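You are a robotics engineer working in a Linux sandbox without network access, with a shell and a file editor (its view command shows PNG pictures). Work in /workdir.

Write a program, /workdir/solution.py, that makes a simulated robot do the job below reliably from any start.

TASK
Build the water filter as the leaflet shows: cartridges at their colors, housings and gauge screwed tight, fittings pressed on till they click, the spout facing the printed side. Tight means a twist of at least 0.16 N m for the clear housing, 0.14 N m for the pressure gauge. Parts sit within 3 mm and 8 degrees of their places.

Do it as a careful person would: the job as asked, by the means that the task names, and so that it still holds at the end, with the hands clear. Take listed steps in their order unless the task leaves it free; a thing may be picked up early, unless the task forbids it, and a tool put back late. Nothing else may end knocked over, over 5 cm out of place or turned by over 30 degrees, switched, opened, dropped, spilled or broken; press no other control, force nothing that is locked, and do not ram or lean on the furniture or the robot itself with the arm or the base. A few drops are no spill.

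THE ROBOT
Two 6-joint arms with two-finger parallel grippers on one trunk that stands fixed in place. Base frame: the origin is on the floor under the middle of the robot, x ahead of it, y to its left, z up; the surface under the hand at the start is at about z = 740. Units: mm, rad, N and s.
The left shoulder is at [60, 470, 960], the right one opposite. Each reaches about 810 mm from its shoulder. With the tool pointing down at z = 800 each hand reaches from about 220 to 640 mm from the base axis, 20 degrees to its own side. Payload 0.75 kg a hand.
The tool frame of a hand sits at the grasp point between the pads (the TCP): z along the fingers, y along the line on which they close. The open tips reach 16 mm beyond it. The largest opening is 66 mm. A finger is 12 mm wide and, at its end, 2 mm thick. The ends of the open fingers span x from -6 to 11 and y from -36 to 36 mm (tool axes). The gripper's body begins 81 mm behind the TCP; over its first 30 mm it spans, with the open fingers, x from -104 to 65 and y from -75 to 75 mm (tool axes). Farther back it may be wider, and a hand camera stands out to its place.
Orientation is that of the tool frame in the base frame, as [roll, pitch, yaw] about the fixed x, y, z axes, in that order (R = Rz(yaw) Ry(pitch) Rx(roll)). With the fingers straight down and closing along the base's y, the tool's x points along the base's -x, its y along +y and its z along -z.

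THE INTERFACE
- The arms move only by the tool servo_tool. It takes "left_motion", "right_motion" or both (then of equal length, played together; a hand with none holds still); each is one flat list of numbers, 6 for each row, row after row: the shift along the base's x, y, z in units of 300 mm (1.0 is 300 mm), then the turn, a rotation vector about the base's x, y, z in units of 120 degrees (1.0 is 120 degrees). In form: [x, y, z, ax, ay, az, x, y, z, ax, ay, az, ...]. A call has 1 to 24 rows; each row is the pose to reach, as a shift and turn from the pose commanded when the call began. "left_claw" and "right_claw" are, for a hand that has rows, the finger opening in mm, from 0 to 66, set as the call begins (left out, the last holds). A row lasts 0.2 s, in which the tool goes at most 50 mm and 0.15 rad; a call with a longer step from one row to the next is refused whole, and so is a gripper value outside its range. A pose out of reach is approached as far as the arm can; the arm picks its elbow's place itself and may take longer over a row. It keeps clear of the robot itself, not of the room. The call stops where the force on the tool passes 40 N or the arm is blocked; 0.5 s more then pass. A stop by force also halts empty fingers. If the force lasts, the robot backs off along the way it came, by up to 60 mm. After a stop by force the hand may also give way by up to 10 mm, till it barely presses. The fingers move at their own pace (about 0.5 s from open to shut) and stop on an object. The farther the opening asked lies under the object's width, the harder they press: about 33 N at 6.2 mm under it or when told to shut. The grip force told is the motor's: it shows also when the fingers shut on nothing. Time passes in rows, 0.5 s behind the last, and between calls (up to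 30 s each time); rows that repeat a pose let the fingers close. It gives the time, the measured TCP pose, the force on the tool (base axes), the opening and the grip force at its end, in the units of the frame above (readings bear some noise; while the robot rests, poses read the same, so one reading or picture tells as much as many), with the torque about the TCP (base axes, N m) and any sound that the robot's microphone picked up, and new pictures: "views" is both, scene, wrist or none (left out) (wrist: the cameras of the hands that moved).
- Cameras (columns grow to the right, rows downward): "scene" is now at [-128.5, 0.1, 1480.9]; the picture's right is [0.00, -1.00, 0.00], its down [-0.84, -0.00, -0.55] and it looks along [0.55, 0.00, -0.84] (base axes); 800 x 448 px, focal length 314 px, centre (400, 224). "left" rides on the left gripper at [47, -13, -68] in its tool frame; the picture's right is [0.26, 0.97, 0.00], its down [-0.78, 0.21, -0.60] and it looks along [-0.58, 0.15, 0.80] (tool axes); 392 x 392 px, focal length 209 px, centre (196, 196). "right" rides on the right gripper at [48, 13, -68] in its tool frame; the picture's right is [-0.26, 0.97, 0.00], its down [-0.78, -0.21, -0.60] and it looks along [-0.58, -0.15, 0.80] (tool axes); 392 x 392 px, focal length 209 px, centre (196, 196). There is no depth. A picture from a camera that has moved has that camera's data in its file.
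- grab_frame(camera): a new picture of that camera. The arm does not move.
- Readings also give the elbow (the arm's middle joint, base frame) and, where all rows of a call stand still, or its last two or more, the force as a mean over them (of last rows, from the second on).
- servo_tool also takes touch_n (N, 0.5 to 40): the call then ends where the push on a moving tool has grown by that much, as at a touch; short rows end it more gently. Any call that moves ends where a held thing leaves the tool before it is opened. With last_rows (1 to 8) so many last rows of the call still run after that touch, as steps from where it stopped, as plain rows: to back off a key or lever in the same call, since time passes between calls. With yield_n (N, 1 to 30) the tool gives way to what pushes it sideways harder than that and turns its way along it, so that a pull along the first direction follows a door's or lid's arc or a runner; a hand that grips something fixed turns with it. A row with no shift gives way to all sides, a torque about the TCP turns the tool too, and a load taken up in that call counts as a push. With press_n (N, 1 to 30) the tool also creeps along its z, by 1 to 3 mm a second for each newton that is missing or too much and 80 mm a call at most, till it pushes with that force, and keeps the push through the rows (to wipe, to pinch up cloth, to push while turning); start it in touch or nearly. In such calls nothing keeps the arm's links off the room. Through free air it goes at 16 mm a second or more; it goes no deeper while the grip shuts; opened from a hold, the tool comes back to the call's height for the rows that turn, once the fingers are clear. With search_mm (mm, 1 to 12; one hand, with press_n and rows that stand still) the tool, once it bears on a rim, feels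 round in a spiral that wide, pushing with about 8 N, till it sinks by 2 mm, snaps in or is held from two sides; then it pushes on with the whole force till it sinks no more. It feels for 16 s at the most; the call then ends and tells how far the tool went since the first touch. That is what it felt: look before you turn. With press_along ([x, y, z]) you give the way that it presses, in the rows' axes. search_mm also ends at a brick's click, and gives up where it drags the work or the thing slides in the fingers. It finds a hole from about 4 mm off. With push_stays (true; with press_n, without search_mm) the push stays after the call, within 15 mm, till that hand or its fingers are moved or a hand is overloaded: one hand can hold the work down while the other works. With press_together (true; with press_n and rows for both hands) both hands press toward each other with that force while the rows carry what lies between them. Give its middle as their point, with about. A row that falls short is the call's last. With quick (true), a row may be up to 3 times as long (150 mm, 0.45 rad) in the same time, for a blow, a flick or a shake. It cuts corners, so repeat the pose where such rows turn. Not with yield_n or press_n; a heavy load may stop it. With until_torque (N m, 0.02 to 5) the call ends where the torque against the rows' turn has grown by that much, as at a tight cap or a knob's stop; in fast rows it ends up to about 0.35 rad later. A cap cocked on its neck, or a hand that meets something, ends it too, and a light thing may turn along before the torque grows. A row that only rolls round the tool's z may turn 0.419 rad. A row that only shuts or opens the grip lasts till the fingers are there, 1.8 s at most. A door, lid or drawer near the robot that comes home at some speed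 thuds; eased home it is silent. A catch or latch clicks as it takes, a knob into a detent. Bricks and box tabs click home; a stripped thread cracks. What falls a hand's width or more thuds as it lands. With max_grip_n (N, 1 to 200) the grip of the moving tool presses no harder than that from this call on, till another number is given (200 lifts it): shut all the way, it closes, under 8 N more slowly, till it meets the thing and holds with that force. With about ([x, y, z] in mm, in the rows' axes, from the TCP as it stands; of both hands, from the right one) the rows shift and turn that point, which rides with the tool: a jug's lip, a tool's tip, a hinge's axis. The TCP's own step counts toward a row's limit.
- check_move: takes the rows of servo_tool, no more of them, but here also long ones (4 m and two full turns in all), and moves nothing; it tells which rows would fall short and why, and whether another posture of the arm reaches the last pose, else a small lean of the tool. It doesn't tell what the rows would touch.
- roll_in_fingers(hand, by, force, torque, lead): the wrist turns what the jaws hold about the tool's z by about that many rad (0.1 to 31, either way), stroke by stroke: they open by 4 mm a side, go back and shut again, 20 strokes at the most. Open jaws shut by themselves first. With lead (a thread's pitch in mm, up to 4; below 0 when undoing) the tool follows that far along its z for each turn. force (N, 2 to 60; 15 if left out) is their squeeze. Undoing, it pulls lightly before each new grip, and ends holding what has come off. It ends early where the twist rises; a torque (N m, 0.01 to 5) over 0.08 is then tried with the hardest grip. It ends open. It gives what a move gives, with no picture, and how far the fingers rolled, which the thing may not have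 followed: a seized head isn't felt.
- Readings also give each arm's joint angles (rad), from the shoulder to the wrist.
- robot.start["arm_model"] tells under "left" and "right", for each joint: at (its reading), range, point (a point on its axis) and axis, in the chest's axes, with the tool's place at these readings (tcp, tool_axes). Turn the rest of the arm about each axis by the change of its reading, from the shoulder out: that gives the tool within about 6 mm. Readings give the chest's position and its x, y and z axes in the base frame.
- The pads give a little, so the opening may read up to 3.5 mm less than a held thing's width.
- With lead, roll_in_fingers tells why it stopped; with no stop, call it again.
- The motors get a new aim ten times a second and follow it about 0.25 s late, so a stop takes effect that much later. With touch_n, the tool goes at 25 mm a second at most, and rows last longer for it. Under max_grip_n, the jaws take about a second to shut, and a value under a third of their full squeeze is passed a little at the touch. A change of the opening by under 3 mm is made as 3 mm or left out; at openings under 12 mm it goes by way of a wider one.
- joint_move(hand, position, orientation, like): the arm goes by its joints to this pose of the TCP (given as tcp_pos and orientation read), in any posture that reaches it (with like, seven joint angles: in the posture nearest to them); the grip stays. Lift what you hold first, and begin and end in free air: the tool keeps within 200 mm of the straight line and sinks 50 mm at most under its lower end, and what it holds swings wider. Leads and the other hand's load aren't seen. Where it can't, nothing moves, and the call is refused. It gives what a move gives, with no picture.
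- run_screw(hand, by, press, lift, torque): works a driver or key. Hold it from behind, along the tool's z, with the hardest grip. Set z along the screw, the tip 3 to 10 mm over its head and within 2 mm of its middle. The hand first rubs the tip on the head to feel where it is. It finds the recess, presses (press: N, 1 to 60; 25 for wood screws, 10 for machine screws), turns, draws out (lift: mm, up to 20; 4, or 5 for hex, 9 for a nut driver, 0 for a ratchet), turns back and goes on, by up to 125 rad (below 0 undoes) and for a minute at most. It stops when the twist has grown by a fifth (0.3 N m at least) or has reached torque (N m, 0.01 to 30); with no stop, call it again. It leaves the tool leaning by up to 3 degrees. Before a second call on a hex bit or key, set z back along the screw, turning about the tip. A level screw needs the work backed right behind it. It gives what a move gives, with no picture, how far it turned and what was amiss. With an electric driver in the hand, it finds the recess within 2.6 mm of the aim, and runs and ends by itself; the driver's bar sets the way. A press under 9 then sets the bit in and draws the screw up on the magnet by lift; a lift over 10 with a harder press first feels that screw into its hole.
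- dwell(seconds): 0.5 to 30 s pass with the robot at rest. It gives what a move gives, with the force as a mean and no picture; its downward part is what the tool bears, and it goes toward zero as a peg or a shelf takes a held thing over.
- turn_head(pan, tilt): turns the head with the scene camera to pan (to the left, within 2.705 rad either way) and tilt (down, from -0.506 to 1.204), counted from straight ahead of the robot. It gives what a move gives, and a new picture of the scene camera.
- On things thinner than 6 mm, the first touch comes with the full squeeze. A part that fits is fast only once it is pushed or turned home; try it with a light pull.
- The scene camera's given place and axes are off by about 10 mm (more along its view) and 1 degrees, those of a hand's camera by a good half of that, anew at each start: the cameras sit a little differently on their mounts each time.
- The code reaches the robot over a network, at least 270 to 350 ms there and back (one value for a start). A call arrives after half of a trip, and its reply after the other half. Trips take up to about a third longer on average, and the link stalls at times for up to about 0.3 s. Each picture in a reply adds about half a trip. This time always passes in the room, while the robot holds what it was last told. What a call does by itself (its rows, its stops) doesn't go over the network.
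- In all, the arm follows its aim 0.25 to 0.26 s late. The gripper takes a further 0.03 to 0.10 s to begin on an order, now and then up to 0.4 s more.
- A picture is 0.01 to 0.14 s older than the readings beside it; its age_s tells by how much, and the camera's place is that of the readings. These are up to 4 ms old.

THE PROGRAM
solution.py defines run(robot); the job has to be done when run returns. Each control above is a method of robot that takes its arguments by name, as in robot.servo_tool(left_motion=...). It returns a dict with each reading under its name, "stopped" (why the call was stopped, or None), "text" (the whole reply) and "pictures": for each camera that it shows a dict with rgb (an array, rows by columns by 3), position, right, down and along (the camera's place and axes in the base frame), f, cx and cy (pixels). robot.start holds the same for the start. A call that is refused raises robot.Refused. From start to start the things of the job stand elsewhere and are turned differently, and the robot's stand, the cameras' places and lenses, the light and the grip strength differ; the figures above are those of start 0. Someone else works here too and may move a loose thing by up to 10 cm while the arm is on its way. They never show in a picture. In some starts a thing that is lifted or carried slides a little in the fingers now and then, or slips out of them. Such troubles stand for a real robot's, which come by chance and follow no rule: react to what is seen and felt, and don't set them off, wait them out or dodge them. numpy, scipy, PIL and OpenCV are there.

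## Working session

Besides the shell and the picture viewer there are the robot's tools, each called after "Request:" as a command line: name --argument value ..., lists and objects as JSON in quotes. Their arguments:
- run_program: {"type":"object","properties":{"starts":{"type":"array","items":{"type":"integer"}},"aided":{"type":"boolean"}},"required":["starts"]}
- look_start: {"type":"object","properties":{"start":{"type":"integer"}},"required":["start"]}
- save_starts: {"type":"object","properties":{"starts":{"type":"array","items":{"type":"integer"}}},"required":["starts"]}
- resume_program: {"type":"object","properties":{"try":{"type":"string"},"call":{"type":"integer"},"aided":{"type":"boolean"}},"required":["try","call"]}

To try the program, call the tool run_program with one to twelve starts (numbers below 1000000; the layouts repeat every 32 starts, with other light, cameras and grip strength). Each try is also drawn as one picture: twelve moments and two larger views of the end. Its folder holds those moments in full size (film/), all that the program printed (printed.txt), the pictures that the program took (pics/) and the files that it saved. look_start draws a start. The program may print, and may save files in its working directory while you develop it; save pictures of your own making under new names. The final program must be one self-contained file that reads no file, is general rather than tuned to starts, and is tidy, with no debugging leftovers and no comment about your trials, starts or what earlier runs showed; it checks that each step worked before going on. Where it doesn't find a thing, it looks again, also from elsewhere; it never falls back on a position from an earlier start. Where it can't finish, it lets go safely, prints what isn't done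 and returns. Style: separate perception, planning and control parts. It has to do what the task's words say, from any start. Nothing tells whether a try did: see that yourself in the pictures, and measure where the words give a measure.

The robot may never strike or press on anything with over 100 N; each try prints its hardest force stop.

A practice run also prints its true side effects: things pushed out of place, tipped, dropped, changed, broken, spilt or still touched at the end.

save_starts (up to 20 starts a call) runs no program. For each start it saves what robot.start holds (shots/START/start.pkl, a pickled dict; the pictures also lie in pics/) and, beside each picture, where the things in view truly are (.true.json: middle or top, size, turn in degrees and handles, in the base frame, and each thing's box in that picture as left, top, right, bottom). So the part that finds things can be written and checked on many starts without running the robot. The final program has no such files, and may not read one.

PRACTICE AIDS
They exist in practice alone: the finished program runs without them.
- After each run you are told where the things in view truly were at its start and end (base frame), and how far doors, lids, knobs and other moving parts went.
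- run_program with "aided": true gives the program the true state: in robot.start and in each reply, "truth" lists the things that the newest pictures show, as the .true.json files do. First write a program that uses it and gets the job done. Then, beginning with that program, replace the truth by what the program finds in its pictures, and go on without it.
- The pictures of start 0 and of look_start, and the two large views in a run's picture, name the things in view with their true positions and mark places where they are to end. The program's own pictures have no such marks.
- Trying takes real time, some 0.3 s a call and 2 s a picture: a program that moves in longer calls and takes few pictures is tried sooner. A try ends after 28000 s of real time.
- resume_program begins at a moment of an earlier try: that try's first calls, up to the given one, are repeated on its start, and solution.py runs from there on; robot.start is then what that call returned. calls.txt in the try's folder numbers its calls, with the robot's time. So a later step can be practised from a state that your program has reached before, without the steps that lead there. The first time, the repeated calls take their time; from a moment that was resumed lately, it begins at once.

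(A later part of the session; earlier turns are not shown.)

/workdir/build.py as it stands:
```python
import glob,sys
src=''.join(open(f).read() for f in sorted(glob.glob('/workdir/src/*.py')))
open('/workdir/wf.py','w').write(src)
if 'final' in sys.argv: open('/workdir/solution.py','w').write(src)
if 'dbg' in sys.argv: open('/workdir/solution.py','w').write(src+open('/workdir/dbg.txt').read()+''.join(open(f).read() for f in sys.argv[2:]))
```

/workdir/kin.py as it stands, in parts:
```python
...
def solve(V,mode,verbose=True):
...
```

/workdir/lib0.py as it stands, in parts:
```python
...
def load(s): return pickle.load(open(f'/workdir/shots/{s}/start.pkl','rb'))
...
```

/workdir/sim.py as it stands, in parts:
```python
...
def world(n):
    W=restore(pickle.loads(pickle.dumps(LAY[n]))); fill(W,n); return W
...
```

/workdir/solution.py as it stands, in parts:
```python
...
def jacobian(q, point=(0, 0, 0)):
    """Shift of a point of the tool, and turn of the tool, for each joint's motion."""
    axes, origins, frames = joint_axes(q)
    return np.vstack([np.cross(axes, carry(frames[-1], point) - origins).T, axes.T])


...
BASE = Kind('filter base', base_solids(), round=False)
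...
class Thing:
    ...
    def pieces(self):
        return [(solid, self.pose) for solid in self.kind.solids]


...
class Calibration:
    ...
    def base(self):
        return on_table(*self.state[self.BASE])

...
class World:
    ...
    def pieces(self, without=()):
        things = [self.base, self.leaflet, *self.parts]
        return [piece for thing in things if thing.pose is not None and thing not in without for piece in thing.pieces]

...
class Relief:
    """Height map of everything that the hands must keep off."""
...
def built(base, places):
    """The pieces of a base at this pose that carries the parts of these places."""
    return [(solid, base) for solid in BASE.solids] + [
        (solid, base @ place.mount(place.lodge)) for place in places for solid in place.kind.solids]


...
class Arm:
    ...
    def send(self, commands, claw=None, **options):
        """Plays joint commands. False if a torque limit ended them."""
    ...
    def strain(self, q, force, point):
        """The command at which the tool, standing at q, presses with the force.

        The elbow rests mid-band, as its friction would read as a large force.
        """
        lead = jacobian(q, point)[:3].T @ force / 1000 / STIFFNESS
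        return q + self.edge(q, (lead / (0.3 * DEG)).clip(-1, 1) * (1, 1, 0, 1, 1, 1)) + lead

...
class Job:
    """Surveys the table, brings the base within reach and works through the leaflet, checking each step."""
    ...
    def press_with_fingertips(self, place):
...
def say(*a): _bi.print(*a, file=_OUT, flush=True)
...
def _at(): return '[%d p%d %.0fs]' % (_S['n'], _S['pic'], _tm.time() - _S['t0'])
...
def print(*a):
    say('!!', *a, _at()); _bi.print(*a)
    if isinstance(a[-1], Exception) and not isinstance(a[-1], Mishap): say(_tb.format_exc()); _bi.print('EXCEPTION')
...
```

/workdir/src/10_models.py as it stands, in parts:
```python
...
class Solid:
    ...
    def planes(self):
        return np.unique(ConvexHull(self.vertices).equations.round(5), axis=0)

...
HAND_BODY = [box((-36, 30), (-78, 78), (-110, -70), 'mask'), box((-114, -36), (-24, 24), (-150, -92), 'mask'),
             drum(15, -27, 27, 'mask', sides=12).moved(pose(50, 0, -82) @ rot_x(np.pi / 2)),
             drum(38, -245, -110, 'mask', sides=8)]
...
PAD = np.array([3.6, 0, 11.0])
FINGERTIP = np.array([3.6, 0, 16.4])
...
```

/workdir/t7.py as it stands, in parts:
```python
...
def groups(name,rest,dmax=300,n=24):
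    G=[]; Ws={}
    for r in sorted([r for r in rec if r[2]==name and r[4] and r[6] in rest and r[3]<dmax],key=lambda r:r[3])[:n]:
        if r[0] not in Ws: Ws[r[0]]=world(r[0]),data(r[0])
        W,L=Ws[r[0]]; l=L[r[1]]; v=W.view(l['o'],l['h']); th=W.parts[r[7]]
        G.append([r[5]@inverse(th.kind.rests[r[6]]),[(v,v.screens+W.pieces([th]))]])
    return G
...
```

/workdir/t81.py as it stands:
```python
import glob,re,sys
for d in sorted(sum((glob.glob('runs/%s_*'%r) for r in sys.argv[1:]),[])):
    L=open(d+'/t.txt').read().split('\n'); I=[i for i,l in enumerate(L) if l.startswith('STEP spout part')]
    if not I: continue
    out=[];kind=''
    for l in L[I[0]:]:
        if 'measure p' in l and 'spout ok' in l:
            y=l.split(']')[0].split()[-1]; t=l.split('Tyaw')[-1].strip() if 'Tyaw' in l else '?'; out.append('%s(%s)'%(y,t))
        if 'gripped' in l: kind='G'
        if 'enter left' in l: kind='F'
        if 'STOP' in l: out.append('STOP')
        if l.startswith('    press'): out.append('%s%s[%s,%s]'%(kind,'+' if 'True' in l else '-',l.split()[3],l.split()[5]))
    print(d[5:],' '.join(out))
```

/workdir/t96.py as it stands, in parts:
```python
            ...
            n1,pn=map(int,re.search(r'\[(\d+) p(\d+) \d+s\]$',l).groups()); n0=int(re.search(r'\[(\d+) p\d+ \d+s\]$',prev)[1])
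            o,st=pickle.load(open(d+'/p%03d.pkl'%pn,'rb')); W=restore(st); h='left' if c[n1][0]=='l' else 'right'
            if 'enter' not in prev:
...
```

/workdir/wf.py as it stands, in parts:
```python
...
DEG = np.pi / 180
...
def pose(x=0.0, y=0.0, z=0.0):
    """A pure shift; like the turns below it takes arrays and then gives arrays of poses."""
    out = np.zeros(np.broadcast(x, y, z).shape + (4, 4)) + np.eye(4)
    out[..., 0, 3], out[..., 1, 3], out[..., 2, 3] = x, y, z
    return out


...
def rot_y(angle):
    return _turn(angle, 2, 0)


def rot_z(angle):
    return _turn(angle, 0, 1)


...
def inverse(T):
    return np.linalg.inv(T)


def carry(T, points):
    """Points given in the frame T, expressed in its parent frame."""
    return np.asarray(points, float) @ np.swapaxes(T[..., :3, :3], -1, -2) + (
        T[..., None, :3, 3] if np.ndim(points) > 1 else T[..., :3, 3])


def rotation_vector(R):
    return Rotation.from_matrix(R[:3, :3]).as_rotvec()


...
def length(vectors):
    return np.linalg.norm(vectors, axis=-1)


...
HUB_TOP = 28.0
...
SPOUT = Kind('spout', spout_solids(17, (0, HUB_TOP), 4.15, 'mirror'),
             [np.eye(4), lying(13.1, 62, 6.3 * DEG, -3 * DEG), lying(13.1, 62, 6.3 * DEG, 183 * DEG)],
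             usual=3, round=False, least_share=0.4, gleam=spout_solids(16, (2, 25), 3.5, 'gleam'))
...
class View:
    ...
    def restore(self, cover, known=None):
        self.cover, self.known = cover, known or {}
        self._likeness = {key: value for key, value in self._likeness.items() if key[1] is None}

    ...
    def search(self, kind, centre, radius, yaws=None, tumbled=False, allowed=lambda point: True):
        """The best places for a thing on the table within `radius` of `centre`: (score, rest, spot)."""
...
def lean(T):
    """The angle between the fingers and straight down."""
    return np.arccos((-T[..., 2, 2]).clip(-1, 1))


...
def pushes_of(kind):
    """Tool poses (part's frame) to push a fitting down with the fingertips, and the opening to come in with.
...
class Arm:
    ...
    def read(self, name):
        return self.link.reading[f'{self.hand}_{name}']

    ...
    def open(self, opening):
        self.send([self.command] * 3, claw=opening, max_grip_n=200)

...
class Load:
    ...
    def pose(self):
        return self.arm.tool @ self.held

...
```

```bash
cd /workdir && python3 - <<'E'
s=open('t96.py').read()
s=s.replace("            o,st=pickle.load(open(d+'/p%03d.pkl'%pn,'rb')); W=restore(st); h='left' if c[n1][0]=='l' else 'right'","            o,st=pickle.load(open(d+'/p%03d.pkl'%pn,'rb')); W=restore(st); h='left' if c[max(k for k in c if k<=n1)][0]=='l' else 'right'")
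open('t96.py','w').write(s)
E
python3 t96.py ' F' 043 044 045 | grep spout | cut -c1-200; sed -n 1,200p src/12_parts.py | grep -n -i -A12 "spout" | head -120
```

```text
043 33 spout  F L29 [58 47 -3 43]  0,-0/8 0,-0/10 -0,-0/12 -1,-0/16 -1,-0/16 -1,-0/18 -2,-0/22 -1,-1/3 -2,-0/3 -3,-1/6 -4,-1/3 -5,-0/8
043 33 spout  T L28 [52 60 27 81]  -1,0/9 -1,0/15 -1,0/18 -1,0/20 -1,1/25 -1,1/27
043 35 spout  T L29 [47 70 15 90]  -0,1/7 0,1/15 0,1/16 0,0/20 0,0/24 -0,1/28
043 38 spout  T L29 [40 84 31 37]  1,1/10 2,1/11 2,2/13 2,2/15 2,2/18 1,2/19 1,2/24
043 43 spout  T L30 [53 57 34 62]  -0,1/11 1,1/12 1,2/15 1,2/19 1,2/20 -0,2/21
043 47 spout  T L31 [ 50  64 -20  39]  1,-1/8 0,-1/9 0,-1/15 0,-2/16 -0,-2/17 -1,-2/18 -1,-2/20 -1,-2/22 -2,-2/25
044 33 spout  T L30 [57 49 -1 42]  -1,0/8 -1,0/12 -1,-0/16 -0,-0/17 -1,-0/21 -1,0/24 -1,0/25
044 35 spout  T L29 [42 79 25 79]  0,0/13 1,-0/16 1,-0/18 1,-0/19 1,-0/21 2,-1/21
044 37 spout  T L30 [35 92 35 35]  -0,1/10 0,1/12 0,1/14 0,1/16 1,2/18 1,2/22 1,2/24
044 38 spout  T L30 [59 46 -4 45]  -1,0/9 -1,0/13 -1,-0/15 -1,-0/18 -1,0/20
044 40 spout  T L30 [40 84 40 49]  -0,1/10
044 44 spout  T L30 [ 37  89 -36  34]  0,-0/12 -0,-0/14 -1,-1/14
044 47 spout  T L29 [ 49  65 -18  39]  -1,-0/10 -0,-0/12 -0,-0/16 -0,-0/17 -0,-0/22 -0,-0/23 -1,-0/23
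044 48 spout  T L30 [ 37  88 -38  39]  -0,-0/12 -0,-0/14 -0,-1/14 -0,-1/16 -0,-1/20 -0,-1/22 -0,-1/25 0,-2/31
044 50 spout  T L29 [ 44  76 -16  37]  -0,-0/8 -0,-0/11 -1,-1/12 -0,-1/17
044 51 spout  T L30 [45 74 29 41]  0,0/12 -0,1/13 0,1/14 -0,1/17 -0,1/17
045 71 spout  T L45 [ 32 107  94  19]  0,0/12 1,0/12 0,1/15 1,1/15 1,1/19 0,1/18
045 74 spout  F L46 [ 33 107 -60  53]  5,-4/14 9,-4/16
045 74 spout  T L46 [ 28 116 -72  43]  3,-2/12 4,-2/16 5,-2/16 6,-3/19 6,-3/18 6,-2/19
045 78 spout  T L44 [ 24 123  73  40]  0,0/14 1,0/17 1,0/18 3,1/17 4,3/19 5,5/19
045 84 spout  T L45 [53 65 51 34]  0,1/11 1,1/13 1,1/15 2,3/17 3,4/19 3,4/18
045 87 spout  T L44 [ 42  86 -57  59]  0,-1/14 0,-1/16 1,-1/18 5,-4/19 5,-4/21 5,-4/23
045 91 spout  F L45 [ 49  73 -41  84]  4,-1/16 6,0/18 9,2/22
045 91 spout  F L45 [ 43  85 -47  72]  0,-0/15 0,-0/17 1,-0/18 15,-4/17
045 91 spout  F L44 [ 43  84 -46  73]  0,-0/15 0,-0/18 1,-0/19 6,-1/17 26,-5/17
045 91 spout  F L46 [ 49  73 -41  85]  7,-1/15 10,3/17
045 91 spout  F L45 [ 49  73 -41  84]  1,-0/16 1,-0/19 1,0/19 13,2/19
045 91 spout  F L45 [ 42  89 -50  70]  2,-2/14 3,-1/18 5,-1/17 9,-1/19
13:def spout_solids(hub, hub_ends, tube, material):
14-    arch = [(24.2 * (1 - np.cos(a)), 104.7 + 24.2 * np.sin(a)) for a in np.linspace(0, np.pi, 9)]
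15-    line = [(0, hub_ends[1])] + arch + [(48.4, 94.5)]
16-    return [drum(hub, *hub_ends, material, 1)] + [rod(tube, a, b, material) for a, b in zip(line, line[1:])]
17-
18-
19-def lying(height, middle, pitch=0.0, roll=0.0):
20-    """A part on its side, its axis along x; the point at `middle` on its axis is `height` over the origin."""
21-    return pose(z=height) @ rot_y(np.pi / 2 + pitch) @ rot_z(np.pi / 2 + roll) @ pose(z=-middle)
22-
23-
24-def upturned(height):
25-    return pose(z=height) @ rot_x(np.pi)
--
116:SPOUT = Kind('spout', spout_solids(17, (0, HUB_TOP), 4.15, 'mirror'),
117-             [np.eye(4), lying(13.1, 62, 6.3 * DEG, -3 * DEG), lying(13.1, 62, 6.3 * DEG, 183 * DEG)],
118:             usual=3, round=False, least_share=0.4, gleam=spout_solids(16, (2, 25), 3.5, 'gleam'))
119-LEAFLET = Kind('leaflet', [box((0, 3), (-210, 210), zs, material, material != 'mask').moved(rot_y(28 * DEG))
120-                           for zs, material in (((0, 110), 'white'), ((110, 302), 'mask'))]
121-               + [box((8, 195), (-210, 210), (0, 3), 'mask', False)], round=False)
122-TABLE = Kind('table', [box((-360, 360), (-650, 650), (-1, 0), 'wood')], round=False)
123-PLATFORM = box((-300, 183), (-700, 700), (765, 833), 'mask', False)
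124:PARTS = [CARTRIDGES[2], CARTRIDGES[0], *[HOUSING] * 3, CARTRIDGES[1], *[CAP] * 3, GAUGE, KNOB, RED_CAP, SPOUT, ELBOW,
125-         *[SEAL] * 3]
126-
127-
128-@dataclass(eq=False)
129-class Thing:
130-    """One real thing and where it is believed to be.
131-
132-    `rest` tells how it rests on the table (None if it is caught askew); `mount` is its pose on the base once it sits there.
133-    """
134-    kind: Kind
135-    pose: np.ndarray = None
136-    rest: int = 0
--
198:            + [Place(SPOUT, PORTS[4], PORT_TOP, 29, 27, 'press', -np.pi / 2)])
```

```bash
cd /workdir && python3 - <<'E'
from dv import *
tools,op=pushes_of(SPOUT)
import collections
print(collections.Counter([(round(lean(t)/DEG)) for t in tools]))
for t in tools:
    pass
top=HUB_TOP+1
for tilt in (0,10,20,25,30,35,40,45,50,55):
    row=[]
    for turn in range(-180,180,15):
        tool=pose(z=top) @ rot_z(turn * DEG) @ pose(-3) @ rot_y(np.pi - tilt * DEG) @ pose(*-FINGERTIP) @ pose(-4.9 * (tilt > 0))
        points = np.c_[carry(inverse(tool), SPOUT.skin), np.ones(len(SPOUT.skin))]
        row.append(min((points @ solid.planes.T).max(1).min() for solid in HAND_BODY))
    print(tilt,np.round(row).astype(int))
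print(HUB_TOP,FINGERTIP,PAD)
E
grep -n "HAND_BODY =" -A8 src/10_models.py; grep -n "def finger_solids" -A14 src/10_models.py; python3 t81.py 043 044
```

```text
Counter({45: 15, 50: 15, 55: 15, 30: 12})
0 [-12 -12 -12 -12 -17 -18 -18 -18 -18 -18 -15 -12 -12 -12 -15 -18 -18 -18 -18 -18 -17 -12 -12 -12]
10 [-18 -19 -19 -19 -18 -17 -16 -14 -11  -8  -8  -7  -7  -7  -7  -7 -11 -14 -16 -17 -18 -19 -19 -19]
20 [-19 -19 -18 -16 -15 -12  -8  -5  -3  -2  -2  -1  -1  -1  -1  -1  -1  -2  -6 -12 -15 -16 -18 -19]
25 [-18 -18 -17 -15 -12  -8  -3  -1   1   2   2   3   3   4   3   3   2   2   1  -5 -10 -14 -16 -17]
30 [-17 -16 -15 -13  -9  -2   3   6   7   8   9  10  10  11  11  10   9   9   6   2  -5 -11 -14 -16]
35 [-13 -13 -11  -6  -1   6  10  13  14  15  16  16  17  17  17  17  16  15  12   8   3  -3  -8 -12]
40 [-10  -9  -6  -2   5  12  17  19  20  20  21  21  22  22  23  23  22  21  19  13   7   1  -4  -8]
45 [-7 -7 -4  1  8 16 23 25 25 25 26 26 27 27 28 28 28 26 24 18 12  4 -2 -6]
50 [-5 -4 -1  5 12 21 29 31 31 31 31 32 33 33 34 34 33 33 30 24 16  8  2 -3]
55 [ 0  1  3  9 17 26 34 36 37 37 38 38 39 39 39 39 38 38 35 29 21 13  6  1]
28.0 [ 3.6  0.  16.4] [ 3.6  0.  11. ]
127:HAND_BODY = [box((-36, 30), (-78, 78), (-110, -70), 'mask'), box((-114, -36), (-24, 24), (-150, -92), 'mask'),
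128-             drum(15, -27, 27, 'mask', sides=12).moved(pose(50, 0, -82) @ rot_x(np.pi / 2)),
129-             drum(38, -245, -110, 'mask', sides=8)]
130-TCP = np.zeros(3)
131-PAD = np.array([3.6, 0, 11.0])
132-FINGERTIP = np.array([3.6, 0, 16.4])
133-
134-PLATE_TOP, BOSS_TOP, POST_TOP, PORT_TOP = 26.0, 40.0, 70.0, 39.0
135-POSTS = [(x, 28.0) for x in (-88.0, 0.0, 88.0)]
117:def finger_solids(opening):
118-    """The ends of both fingers in the tool frame, and masks for their upper parts."""
119-    tip = [(8.5, 0, 16.4), (-1.3, 0, 16.4), (8.5, 1.8, 16.4), (-1.3, 2, 16.4), (13, 2, -8), (-9.3, 2.2, -8),
120-           (13, 11, -8), (-9.3, 11, -8), (18.7, 4, -32), (-18.3, 4.6, -32), (18.7, 22, -32), (-18.3, 19, -32)]
121-    root = [(x, y, z) for xs, ys, z in (((-20, 22), (1, 22), -24), ((-32, 34), (1, 32), -44), ((-30, 32), (1, 34), -62))
122-            for x in xs for y in ys]
123-    return [Solid((np.array(corners) + (0, opening / 2, 0)) * (1, side, 1), material, material != 'mask')
124-            for corners, material in ((tip, 'black'), (root, 'mask')) for side in (-1, 1)]
125-
126-
127-HAND_BODY = [box((-36, 30), (-78, 78), (-110, -70), 'mask'), box((-114, -36), (-24, 24), (-150, -92), 'mask'),
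128-             drum(15, -27, 27, 'mask', sides=12).moved(pose(50, 0, -82) @ rot_x(np.pi / 2)),
129-             drum(38, -245, -110, 'mask', sides=8)]
130-TCP = np.zeros(3)
131-PAD = np.array([3.6, 0, 11.0])
043_start32 1.6(?) G+[-0.8,10.0] -0.6(?)
043_start33 0.1(?) G-[-0.6,12.1] -1.5(?) STOP F-[0.5,-3.6] 1.7(?) F+[-0.6,24.0] 12.5(?) 9.6(?) 13.6(?) 12.6(?) 4.4(?)
043_start35 -6.2(?) 0.9(?) STOP G-[-0.4,-5.7] -1.8(?) F+[-1.5,28.6] 0.1(?)
043_start37 1.3(?) G+[-1.7,16.4] 1.5(?)
043_start38 3.1(?) STOP G-[-1.9,-4.3] -1.4(?) F+[-1.6,16.2] -2.8(?)
043_start40 1.8(?) G+[-1.5,9.5] -0.1(?)
043_start43 4.(?) G-[-1.0,21.1] 0.5(?) F+[-1.3,15.8] 2.8(?)
043_start44 -0.5(?) G+[-1.1,8.1] 1.7(?)
043_start45 0.7(?) G+[-1.2,5.3] 2.1(?)
043_start47 2.1(?) G-[-10.1,23.6] 5.6(?) G-[-7.8,29.7] 3.2(?) G-[-10.2,28.3] 6.8(?) -1.8(?) F+[-1.5,16.7] -1.4(?)
043_start48 2.5(?) G+[-7.4,23.4] 3.1(?)
043_start82 -1.8(?) G+[-1.3,13.3] 2.4(?)
044_start33 0.1(?) F+[-1.5,17.1] -0.2(?)
044_start35 2.7(?) F+[-1.1,18.9] 3.9(?)
044_start37 -3.4(?) -3.4(?) -3.7(?) -0.3(?) F+[-1.8,16.5] -0.1(?)
044_start38 4.3(?) 0.6(?) F+[-1.2,13.4] 0.1(?)
044_start40 0.3(?) F+[-1.4,5.6] 3.9(?)
044_start44 3.5(?) 1.5(?) F+[-1.3,7.0] 2.3(?)
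044_start47 0.5(?) F+[-1.3,15.5] 1.7(?)
044_start48 0.8(?) F+[-1.4,22.2] 1.4(?)
044_start50 2.5(?) F+[-0.9,9.9] -5.1(?)
044_start51 3.6(?) 1.3(?) F+[-1.2,11.0] 1.5(?)
```

```bash
cd /workdir && cat > t98.py <<'E'
from dv import *
import re
np.set_printoptions(precision=1,suppress=True,linewidth=220)
def C(d): return {int(l.split()[0]):(l.split()[1],np.array(l.split()[2:],float)) for l in open(d+'/c.txt')}
for d in sorted(sum((glob.glob('runs/'+r+'*') for r in sys.argv[1:]),[])):
    L=open(d+'/t.txt').read().split('\n'); c=C(d); step=''; prev=None
    for l in L:
        if l.startswith('STEP'): step=l.split('  ')[0][5:]; prev=None
        if any(k in l for k in ('enter left','gripped','held p','glide left')) and '[' in l and l.endswith('s]'): prev=l
        if l.startswith('    press') and prev and 'spout' in step and 'enter left' in prev:
            n1,pn=map(int,re.search(r'\[(\d+) p(\d+) \d+s\]$',l).groups()); n0=int(re.search(r'\[(\d+) p\d+ \d+s\]$',prev)[1])
            o,st=pickle.load(open(d+'/p%03d.pkl'%pn,'rb')); W=restore(st); h='left' if c[n0][0]=='l' else 'right'
            T0=W.calibration.tool(h,c[n0][1][6:12]*DEG); f=T0[:3,2]*(1,1,0); f/=length(f); R=np.array([f,np.cross((0,0,1),f),(0,0,1)])
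            print(d,h,prev.strip()); print(l)
            for n in range(n0-4,n1+1):
                if n in c:
                    v=c[n][1]; T=W.calibration.tool(h,v[6:12]*DEG); e=R@(carry(T,FINGERTIP)-carry(T0,FINGERTIP))
                    print('  ',n,'tip',e,'rot',R@rotation_vector(T@inverse(T0))/DEG,'F',R@v[12:15],'M',(R@v[15:18]).round(2).tolist(),'lead',v[:6]-v[6:12])
E
python3 t98.py 045_start91 045_start74 | cut -c1-200
```

```text
runs/045_start74 left enter left 5.2 [-2.8  0.6  0.8  0.7  0.  -0.2] F 4.3 q [-24.  33. 107. -60.  53. 133.] [1639 p190 4102s]
    press False dz -0.9 F 9.9 ft [1.2, -0.6, 15.8] [1641 p190 4112s]
   1635 tip [-0.5 -2.4  1.8] rot [ 0.3  0.4 -0.5] F [  0.7 -10.4   4.2] M [-0.01, -0.1, 0.03] lead [ 0.1 -0.1 -0.5 -0.2  0.  -0.3]
   1636 tip [-0.8 -2.1  0.1] rot [-0.1  0.3 -0.2] F [  0.3 -11.2   6. ] M [0.11, 0.25, 0.11] lead [-0.  -0.2 -0.5 -0.  -0.  -0.3]
   1637 tip [-0.4 -0.6 -0.1] rot [-0.2  0.2 -0.1] F [-0.6 -9.3  7.9] M [0.16, 0.15, 0.21] lead [-0.  -0.1 -0.1  0.  -0.1 -0. ]
   1638 tip [-0.4 -0.1 -0.1] rot [-0.2  0.2  0. ] F [-0.  -2.5  8.1] M [0.01, 0.1, 0.03] lead [-0.   0.1 -0.   0.  -0.1  0.1]
   1639 tip [0. 0. 0.] rot [-0.  0. -0.] F [-0.2  1.   9.7] M [-0.11, -0.07, -0.08] lead [-0.   0.3 -0.1  0.3 -0.1 -0.3]
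   1640 tip [ 4.9 -3.5 -0.3] rot [ 0.1  0.4 -1.3] F [-0.4 -0.3 13.9] M [-0.21, -0.41, 0.05] lead [-0.2  0.5  0.1  1.4 -0.7  0.1]
   1641 tip [ 9.  -4.1 -1.1] rot [ 0.4  0.9 -1.6] F [ 0.2  1.3 15.8] M [-0.29, -0.47, -0.09] lead [ 0.1  0.8  0.3  1.4 -0.7  0. ]
runs/045_start74 left enter left 5.1 [ 0.8  0.5  0.9  0.4 -0.2 -0.2] F 4.3 q [-25.  28. 116. -72.  43. 133.] [1719 p196 4332s]
    press True dz -1.4 F 12.1 ft [11.7, 5.3, 19.3] [1725 p196 4364s]
   1715 tip [-0.4  1.6  3.2] rot [0.6 0.2 0.1] F [-0.1 -2.6  4.1] M [0.21, 0.3, 0.2] lead [ 0.1 -0.1 -0.3 -0.2  0.4  0.1]
   1716 tip [0.2 1.8 1.8] rot [ 0.7 -0.1  0. ] F [0.8 1.9 4.3] M [-0.0, 0.02, -0.1] lead [ 0.1 -0.2 -0.4  0.6  0.4 -0.8]
   1717 tip [-0.4  0.6  0.2] rot [ 0.3  0.2 -0. ] F [-1.4 -4.4  6.6] M [0.0, -0.05, 0.08] lead [ 0.1 -0.  -0.3  0.1  0.3 -0.3]
   1718 tip [-0.3  0.6  0.1] rot [0.2 0.1 0.1] F [-2.2 -5.9  7.7] M [0.05, 0.1, 0.01] lead [ 0.1  0.2 -0.4  0.3  0.4 -0.3]
   1719 tip [0. 0. 0.] rot [-0.  0.  0.] F [-1.2 -7.7 10.2] M [0.26, 0.23, 0.13] lead [ 0.1  0.4 -0.3  0.3  0.1 -0.3]
   1720 tip [ 3.1 -2.3 -0.3] rot [ 0.4  0.4 -1.1] F [-1.6 -1.1 11.6] M [-0.2, -0.4, -0.03] lead [-0.3  0.4  0.2  1.  -0.6 -0. ]
   1721 tip [ 3.8 -1.9 -0.5] rot [ 0.7  0.7 -1.2] F [-3.6  6.6 16.1] M [-0.28, -0.31, -0.28] lead [-0.5  0.7  0.4  0.9 -0.6 -0.3]
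   1722 tip [ 5.2 -2.4 -0.4] rot [ 0.3  0.7 -0.6] F [-2.1  3.2 15.6] M [0.0, -0.23, 0.01] lead [-0.7  1.   0.4  1.1 -0.5 -0.3]
   1723 tip [ 6.3 -2.6 -1. ] rot [ 0.6  0.7 -0.8] F [-4.3  6.2 18.7] M [-0.17, -0.26, -0.27] lead [-0.8  1.3  0.5  1.3 -0.2 -0.7]
   1724 tip [ 6.4 -2.6 -0.9] rot [ 0.2  0.7 -0.4] F [-5.4  8.4 18.3] M [-0.04, -0.39, -0.05] lead [-1.2  1.5  0.7  1.4 -0.2 -0.5]
   1725 tip [ 6.1 -2.5 -1.5] rot [ 0.3  0.9 -0.2] F [-6.4 11.1 19.3] M [-0.07, -0.23, -0.17] lead [-1.6  1.8  0.8  1.4  0.2 -0.2]
runs/045_start91 left enter left 5.2 [-1.4  1.9  0.8  0.3 -0.  -0.5] F 4.7 q [ 12.  49.  73. -41.  84. 131.] [1548 p184 3747s]
    press False dz -1.2 F 20.0 ft [8.8, 6.1, 22.4] [1551 p184 3761s]
   1544 tip [-2.3 -0.1  2.8] rot [ 0.3  0.8 -0.5] F [-0.1 -0.9  3.6] M [-0.16, -0.16, -0.16] lead [-0.1 -0.2 -0.5 -0.3  0.2 -0. ]
   1545 tip [-2.   0.3  1.6] rot [ 0.5  0.7 -0.4] F [-2.1  3.2  3.7] M [-0.16, -0.05, -0.15] lead [-0.2 -0.1 -0.5 -0.1  0.4 -0.2]
   1546 tip [-1.2 -0.3  0. ] rot [ 0.1  0.6 -0.3] F [ 1.8 -5.3  4.7] M [0.07, -0.02, 0.02] lead [-0.1 -0.  -0.5 -0.2  0.4 -0. ]
   1547 tip [-0.4 -0.5 -0. ] rot [-0.1  0.2 -0.3] F [  5.5 -10.9   7.1] M [0.09, 0.24, 0.09] lead [-0.1  0.1 -0.5  0.1  0.1  0.1]
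   1548 tip [0. 0. 0.] rot [-0.  0. -0.] F [ 4.3 -8.6  8.6] M [-0.04, 0.1, 0.03] lead [-0.1  0.3 -0.5  0.4  0.2  0.1]
   1549 tip [ 4.4 -0.7 -0.6] rot [-0.4  0.8 -1.3] F [ 0.1 -3.8 16.2] M [-0.02, -0.26, 0.0] lead [-0.4  0.4  0.   1.7 -0.7  0.1]
   1550 tip [ 6.2  0.3 -0.7] rot [-0.4  1.2 -1.4] F [-0.8 -1.3 18.5] M [-0.23, -0.33, -0.14] lead [-0.6  0.8  0.2  1.6 -1.2 -0.2]
   1551 tip [ 9.2  1.9 -1.4] rot [-0.7  1.5 -1. ] F [-8.2  6.9 22.4] M [-0.5, -0.34, -0.27] lead [-0.7  1.1  0.4  1.2 -1.3  0.1]
runs/045_start91 left enter left 5.4 [-1.5 -0.6  0.6  0.1  0.1 -0.6] F 5.7 q [ 13.  43.  85. -47.  72. 127.] [1582 p186 3823s]
    press False dz -0.9 F 12.8 ft [3.1, -0.4, 16.6] [1586 p186 3843s]
   1578 tip [ 0.3 -0.5  1.9] rot [ 0.3  0.1 -0.4] F [ 2.  -9.   4.7] M [-0.15, -0.2, -0.18] lead [ 0.1 -0.3 -0.3 -0.1 -0.1 -0.3]
   1579 tip [ 0.  -0.1  0.6] rot [ 0.3  0.2 -0.2] F [-0.2 -2.6  4.4] M [-0.14, -0.14, -0.21] lead [ 0.1 -0.2 -0.3 -0.1  0.1 -0.2]
   1580 tip [ 0.  -0.2  0.2] rot [ 0.   0.2 -0.1] F [  3.6 -13.1   6.2] M [0.25, 0.16, 0.19] lead [ 0.1 -0.  -0.2 -0.2  0.   0.1]
   1581 tip [-0.  -0.1  0.1] rot [ 0.   0.1 -0.1] F [  2.8 -10.    7.6] M [0.19, 0.19, 0.13] lead [ 0.   0.1 -0.2 -0.1 -0.1  0.1]
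   1582 tip [0. 0. 0.] rot [ 0.  0. -0.] F [  2.3 -11.5   9.9] M [0.11, 0.19, 0.12] lead [ 0.   0.4 -0.2  0.  -0.   0. ]
   1583 tip [ 0.2 -0.  -0.5] rot [ 0.4  1.2 -0.9] F [-3.8  1.6 14.8] M [-0.18, -0.32, -0.05] lead [-0.8  0.6  0.   1.5 -0.2 -0.1]
   1584 tip [ 0.3 -0.  -0.7] rot [ 0.4  1.4 -1. ] F [-6.2  0.9 17.1] M [0.12, -0.06, 0.14] lead [-1.2  0.9  0.3  1.5 -0.1 -0.5]
   1585 tip [ 0.5 -0.1 -0.6] rot [ 0.1  1.6 -0.8] F [-7.9  3.1 17.5] M [0.13, 0.03, 0.1] lead [-1.7  1.2  0.4  1.2  0.2 -0.5]
   1586 tip [15.3 -3.7 -1.1] rot [-0.8  1.2 -2.4] F [ 0.4  3.1 16.6] M [0.22, 0.24, 0.09] lead [-0.6  1.3  0.7  1.  -0.2 -0.1]
runs/045_start91 left enter left 5.8 [-0.6 -0.2  0.2 -0.1 -0.2  0.2] F 4.4 q [ 13.  43.  84. -46.  73. 127.] [1640 p190 3972s]
    press False dz -5.6 F 13.1 ft [0.8, -1.7, 16.8] [1645 p190 3999s]
   1636 tip [-0.5  1.4  5. ] rot [ 0.7  0.1 -0.2] F [-0.9 -1.4  3.6] M [-0.11, -0.14, -0.09] lead [-0.1 -0.2 -0.1 -0.1 -0.   0. ]
   1637 tip [-0.2 -0.3  1.2] rot [ 0.1  0.1 -0.1] F [  2.3 -10.8   4. ] M [0.12, 0.07, 0.15] lead [-0.1 -0.3 -0.3 -0.2  0.1  0.2]
   1638 tip [-0.1 -0.3  0.8] rot [ 0.1  0.1 -0.1] F [-0.5 -0.5  3.5] M [-0.19, -0.19, -0.13] lead [-0.1 -0.1 -0.3 -0.2  0.1  0.2]
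   1639 tip [-0.1 -0.1  0.1] rot [ 0.1  0.1 -0.1] F [  2.1 -10.    8.4] M [0.1, 0.16, 0.04] lead [-0.1  0.  -0.2 -0.2  0.2  0.2]
   1640 tip [0. 0. 0.] rot [ 0.  0. -0.] F [ 0.9 -5.7  8.5] M [0.03, 0.11, -0.04] lead [-0.1  0.2 -0.2 -0.1  0.1  0.2]
   1641 tip [ 0.3 -0.4 -0.7] rot [ 0.3  1.3 -0.9] F [-4.   0.2 15. ] M [-0.14, -0.31, -0.11] lead [-0.8  0.5  0.2  1.4 -0.4  0. ]
   1642 tip [ 0.5 -0.4 -0.7] rot [ 0.1  1.5 -1. ] F [-6.8  2.7 17.6] M [-0.1, -0.25, -0.14] lead [-1.2  0.8  0.5  1.2 -0.3 -0.2]
   1643 tip [ 0.7 -0.3 -0.7] rot [ 0.1  1.6 -0.7] F [-8.3 -1.5 18.6] M [0.21, 0.14, 0.17] lead [-1.7  1.2  0.4  1.   0.1 -0.3]
   1644 tip [ 6.3 -1.3 -0.4] rot [-0.1  1.4 -1.5] F [-7.8  4.3 17.2] M [0.22, 0.31, 0.14] lead [-1.6  1.5  0.7  0.8  0.1 -0.4]
   1645 tip [26.  -5.5 -5.7] rot [-1.2  0.5 -3.2] F [ 1.7  0.9 16.8] M [0.3, 0.23, 0.03] lead [-0.   1.   0.7  1.  -0.5 -0.7]
runs/045_start91 left enter left 5.4 [ 1.2  1.4  0.6  0.9 -0.7 -0.1] F 7.1 q [ 12.  49.  73. -41.  85. 130.] [1699 p194 4132s]
    press False dz -1.2 F 14.4 ft [9.2, 1.0, 17.0] [1701 p194 4141s]
   1695 tip [-2.9  1.5  1.7] rot [ 0.8  1.3 -0. ] F [ 1.9 -2.2  4.1] M [0.04, 0.16, 0.06] lead [ 0.1 -0.2 -0.3 -0.3  0.4 -0.2]
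   1696 tip [-2.   0.1 -0.1] rot [ 0.3  1.  -0.2] F [ 0.4 -2.3  5.8] M [-0.16, -0.14, -0.22] lead [ 0.1 -0.3 -0.2 -0.4  0.1 -0.1]
   1697 tip [-1.9  0.2 -0.3] rot [ 0.3  0.9 -0. ] F [ 3.1 -6.2  6. ] M [0.17, 0.17, 0.14] lead [ 0.1  0.  -0.3 -0.2  0.2 -0.1]
   1698 tip [-1.8  0.1 -0.4] rot [ 0.2  0.9 -0. ] F [ 3.6 -7.7  7.7] M [0.07, 0.14, 0.03] lead [ 0.1  0.2 -0.3 -0.3  0.1 -0. ]
   1699 tip [0. 0. 0.] rot [-0.  0.  0.] F [  5.9 -10.9  10.7] M [0.09, 0.08, -0.01] lead [ 0.1  0.1 -0.   0.3 -0.5  0. ]
   1700 tip [ 7.5 -0.8 -0.9] rot [-0.2  0.9 -1.8] F [ 3.6 -6.2 14.9] M [0.28, -0.01, 0.22] lead [-0.1  0.5 -0.1  1.7 -0.6 -0.1]
   1701 tip [10.2  2.6 -1.4] rot [-0.1  1.5 -1.5] F [-3.4  8.6 17. ] M [-0.19, -0.18, -0.26] lead [-0.1  0.8  0.3  1.4 -0.8 -0.4]
runs/045_start91 left enter left 6.0 [-0.5 -0.3  0.   0.4  0.  -0.3] F 5.5 q [ 12.  49.  73. -41.  84. 131.] [1729 p196 4213s]
    press False dz -0.8 F 16.5 ft [5.9, 1.2, 18.6] [1733 p196 4232s]
   1725 tip [-0.3  0.7  2.3] rot [ 0.4  0.6 -0.2] F [ 3.5 -7.   2.9] M [0.15, -0.0, 0.1] lead [ 0.  -0.5 -0.4 -0.2  0.1  0. ]
   1726 tip [-0.3  0.6  2. ] rot [ 0.3  0.6 -0.2] F [ 2.3 -7.6  3.2] M [-0.02, -0.16, 0.0] lead [ 0.1 -0.3 -0.2 -0.3  0.   0.1]
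   1727 tip [-0.2 -0.   0.2] rot [ 0.2  0.5 -0.2] F [ 2.2 -4.8  4. ] M [-0.07, -0.14, -0.04] lead [ 0.  -0.2 -0.3 -0.2  0.1 -0. ]
   1728 tip [-0.2 -0.   0.1] rot [ 0.2  0.5 -0.2] F [ 2.9 -5.   6.3] M [-0.11, 0.04, -0.03] lead [ 0.   0.  -0.3 -0.2  0.1 -0. ]
   1729 tip [0. 0. 0.] rot [ 0. -0. -0.] F [  5.8 -10.6   8.7] M [0.11, 0.24, 0.12] lead [-0.1  0.  -0.1  0.1 -0.2  0.1]
   1730 tip [ 0.6 -0.2 -0.5] rot [ 0.   1.1 -0.9] F [-2.3 -1.6 15.7] M [-0.01, -0.23, -0.03] lead [-0.8  0.5  0.2  1.6 -0.5 -0. ]
   1731 tip [ 0.7 -0.1 -0.6] rot [-0.3  1.6 -1.1] F [-2.5 -6.  19.1] M [0.21, 0.01, 0.12] lead [-1.1  0.8  0.6  1.2 -0.6 -0.2]
   1732 tip [ 1.   0.  -0.7] rot [-0.6  1.6 -0.7] F [-10.5   1.8  19.2] M [-0.07, -0.24, -0.11] lead [-1.6  1.1  0.7  0.8 -0.6 -0.1]
   1733 tip [13.1  2.3 -1. ] rot [-0.7  1.  -1.6] F [-2.7  5.4 18.6] M [-0.04, 0.05, 0.02] lead [-0.9  1.3  0.9  1.  -0.6  0.2]
runs/045_start91 left enter left 5.4 [ 1.2  1.2  0.6  0.4 -0.2  0.1] F 4.7 q [ 14.  42.  89. -50.  70. 127.] [1783 p200 4349s]
    press False dz -0.5 F 15.2 ft [8.1, 9.3, 19.0] [1787 p200 4370s]
   1779 tip [-1.3  1.7  2.8] rot [ 0.8  0.6 -0. ] F [ 0.7 -0.3  2.7] M [-0.04, -0.15, -0.02] lead [ 0.2 -0.2 -0.4  0.   0.4 -0. ]
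   1780 tip [-1.6  0.2  0.5] rot [ 0.3  0.7 -0.1] F [ 2.8 -6.4  3.7] M [0.13, 0.04, 0.2] lead [ 0.2 -0.2 -0.4 -0.3  0.4  0.2]
   1781 tip [-1.6  0.1  0.2] rot [ 0.3  0.7 -0.1] F [ 1.5 -4.7  3.7] M [0.06, 0.09, 0.07] lead [ 0.2  0.  -0.4 -0.3  0.4  0.1]
   1782 tip [-0.5 -0.5 -0. ] rot [-0.1  0.2 -0.2] F [  3.4 -12.8   8. ] M [0.17, 0.25, 0.11] lead [ 0.1 -0.  -0.2 -0.  -0.1  0.2]
   1783 tip [0. 0. 0.] rot [-0. -0.  0.] F [ 1.  -7.   8.8] M [-0.06, -0.02, -0.08] lead [ 0.1  0.2 -0.3  0.3 -0.   0.1]
   1784 tip [ 2.2 -1.7 -0.3] rot [ 0.1  1.2 -1.3] F [-2.6 -0.8 14. ] M [-0.07, -0.38, -0.06] lead [-0.6  0.5  0.2  1.3 -0.7  0.1]
   1785 tip [ 2.8 -1.  -0.6] rot [ 0.2  1.4 -1.2] F [-7.2  8.7 18.5] M [-0.21, -0.12, -0.23] lead [-1.   0.9  0.4  1.1 -0.6 -0.2]
   1786 tip [ 5.4 -1.1 -0.6] rot [ 0.   1.5 -1. ] F [-5.1 -3.3 16.7] M [0.17, 0.07, 0.18] lead [-1.2  1.3  0.4  0.9 -0.4 -0.2]
   1787 tip [ 9.1 -0.9 -0.7] rot [ 0.   1.4 -1.3] F [-8.9  8.5 19. ] M [-0.11, -0.06, -0.28] lead [-1.3  1.5  0.7  0.7 -0.4 -0.3]
```

```bash
cd /workdir && cat build.py ed.py && cat > x_press.py <<'E'

ONLY = [SPOUT]
_V = dict(along=0.1, steer=0.0)
def _press(self, arm, point, most, most_read=np.inf, most_slide=8.0):
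    q, start, steering = arm.q, arm.tool, np.zeros(6)
    f = start[:3, 2] * (1, 1, 0); f /= length(f); R = np.array([f, np.cross((0, 0, 1), f), (0, 0, 1)])
    say('    PRESS', _V, 'L%.0f' % (lean(start) / DEG), (q / DEG).round(), _at())
    for force in np.arange(6, most + 1, 3):
        error = arm.error(start, point)
        if self.link.clicked or length(error[:3]) > most_slide or length(arm.read('ft_force')) > most_read:
            break
        steering += _V['steer'] * np.linalg.solve(jacobian(q, point), np.r_[0, 0, 0, error[3:]])
        try:
            arm.send([arm.strain(q, force * np.r_[_V['along'] * start[:2, 2], -1], point) + steering] * 2)
        except Overload:
            break
        e = -arm.error(start, point)
        say('      f%d' % force, 'tip', R @ e[:3], 'rot', R @ e[3:] / DEG, 'F', R @ arm.read('ft_force'), 'dq', (arm.q - q) / DEG, 'lead', (arm.command - arm.q) / DEG, 'CLICK' * self.link.clicked)
Job.press = _press
def SETUP(job):
    adv = job.advance
    place = job.places[-1]
    place.pressed = True
    relief = job.planner.relief
    def advance(p):
        if p.kind not in ONLY: return True
        job.planner.relief = lambda *w: Relief(job.world.pieces(w) + built(job.world.base.pose, job.places[:-1])[len(BASE.solids):]) if p.part else relief(*w)
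        if not adv(p): return False
        for v in (dict(along=0.0, steer=0.0), dict(along=0.25, steer=0.0), dict(along=0.1, steer=0.6), dict(along=-0.1, steer=0.0)):
            _V.update(v); job.link.clicked = False
            try: job.press_with_fingertips(p)
            except Mishap as m: say('   (', m, ')')
        job.link.clicked = p.seen = True
        return True
    job.advance = advance
E
python3 build.py dbg x_press.py && python3 -c "import ast;ast.parse(open('solution.py').read())"; grep -n "def jacobian" -A10 src/*.py
```

```text
import glob,sys
src=''.join(open(f).read() for f in sorted(glob.glob('/workdir/src/*.py')))
open('/workdir/wf.py','w').write(src)
if 'final' in sys.argv: open('/workdir/solution.py','w').write(src)
if 'dbg' in sys.argv: open('/workdir/solution.py','w').write(src+open('/workdir/dbg.txt').read()+''.join(open(f).read() for f in sys.argv[2:]))
def sub(f,a,b,n=1):
    f='/workdir/src/'+f; s=open(f).read(); assert s.count(a)>=1,(f,a); open(f,'w').write(s.replace(a,b,n))
def span(f,a,b,new):
    f='/workdir/src/'+f; s=open(f).read(); i=s.index(a); j=s.index(b,i) if b else len(s); open(f,'w').write(s[:i]+new+s[j:])
src/10_models.py:50:def jacobian(q, point=(0, 0, 0)):
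src/10_models.py-51-    """Shift of a point of the tool, and turn of the tool, for each joint's motion."""
src/10_models.py-52-    axes, origins, frames = joint_axes(q)
src/10_models.py-53-    return np.vstack([np.cross(axes, carry(frames[-1], point) - origins).T, axes.T])
src/10_models.py-54-
src/10_models.py-55-
src/10_models.py-56-def gravity_torques(q):
src/10_models.py-57-    axes, origins, frames = joint_axes(q)
src/10_models.py-58-    torques = np.zeros(6)
src/10_models.py-59-    for kg, link, centre in ((0.79, 1, (20, 0, 227)), (0.74, 2, (0, 0, 186)), (0.115, 4, (0, 0, 45)),
src/10_models.py-60-                             (0.75, 5, (-10, 0, 100))):
```

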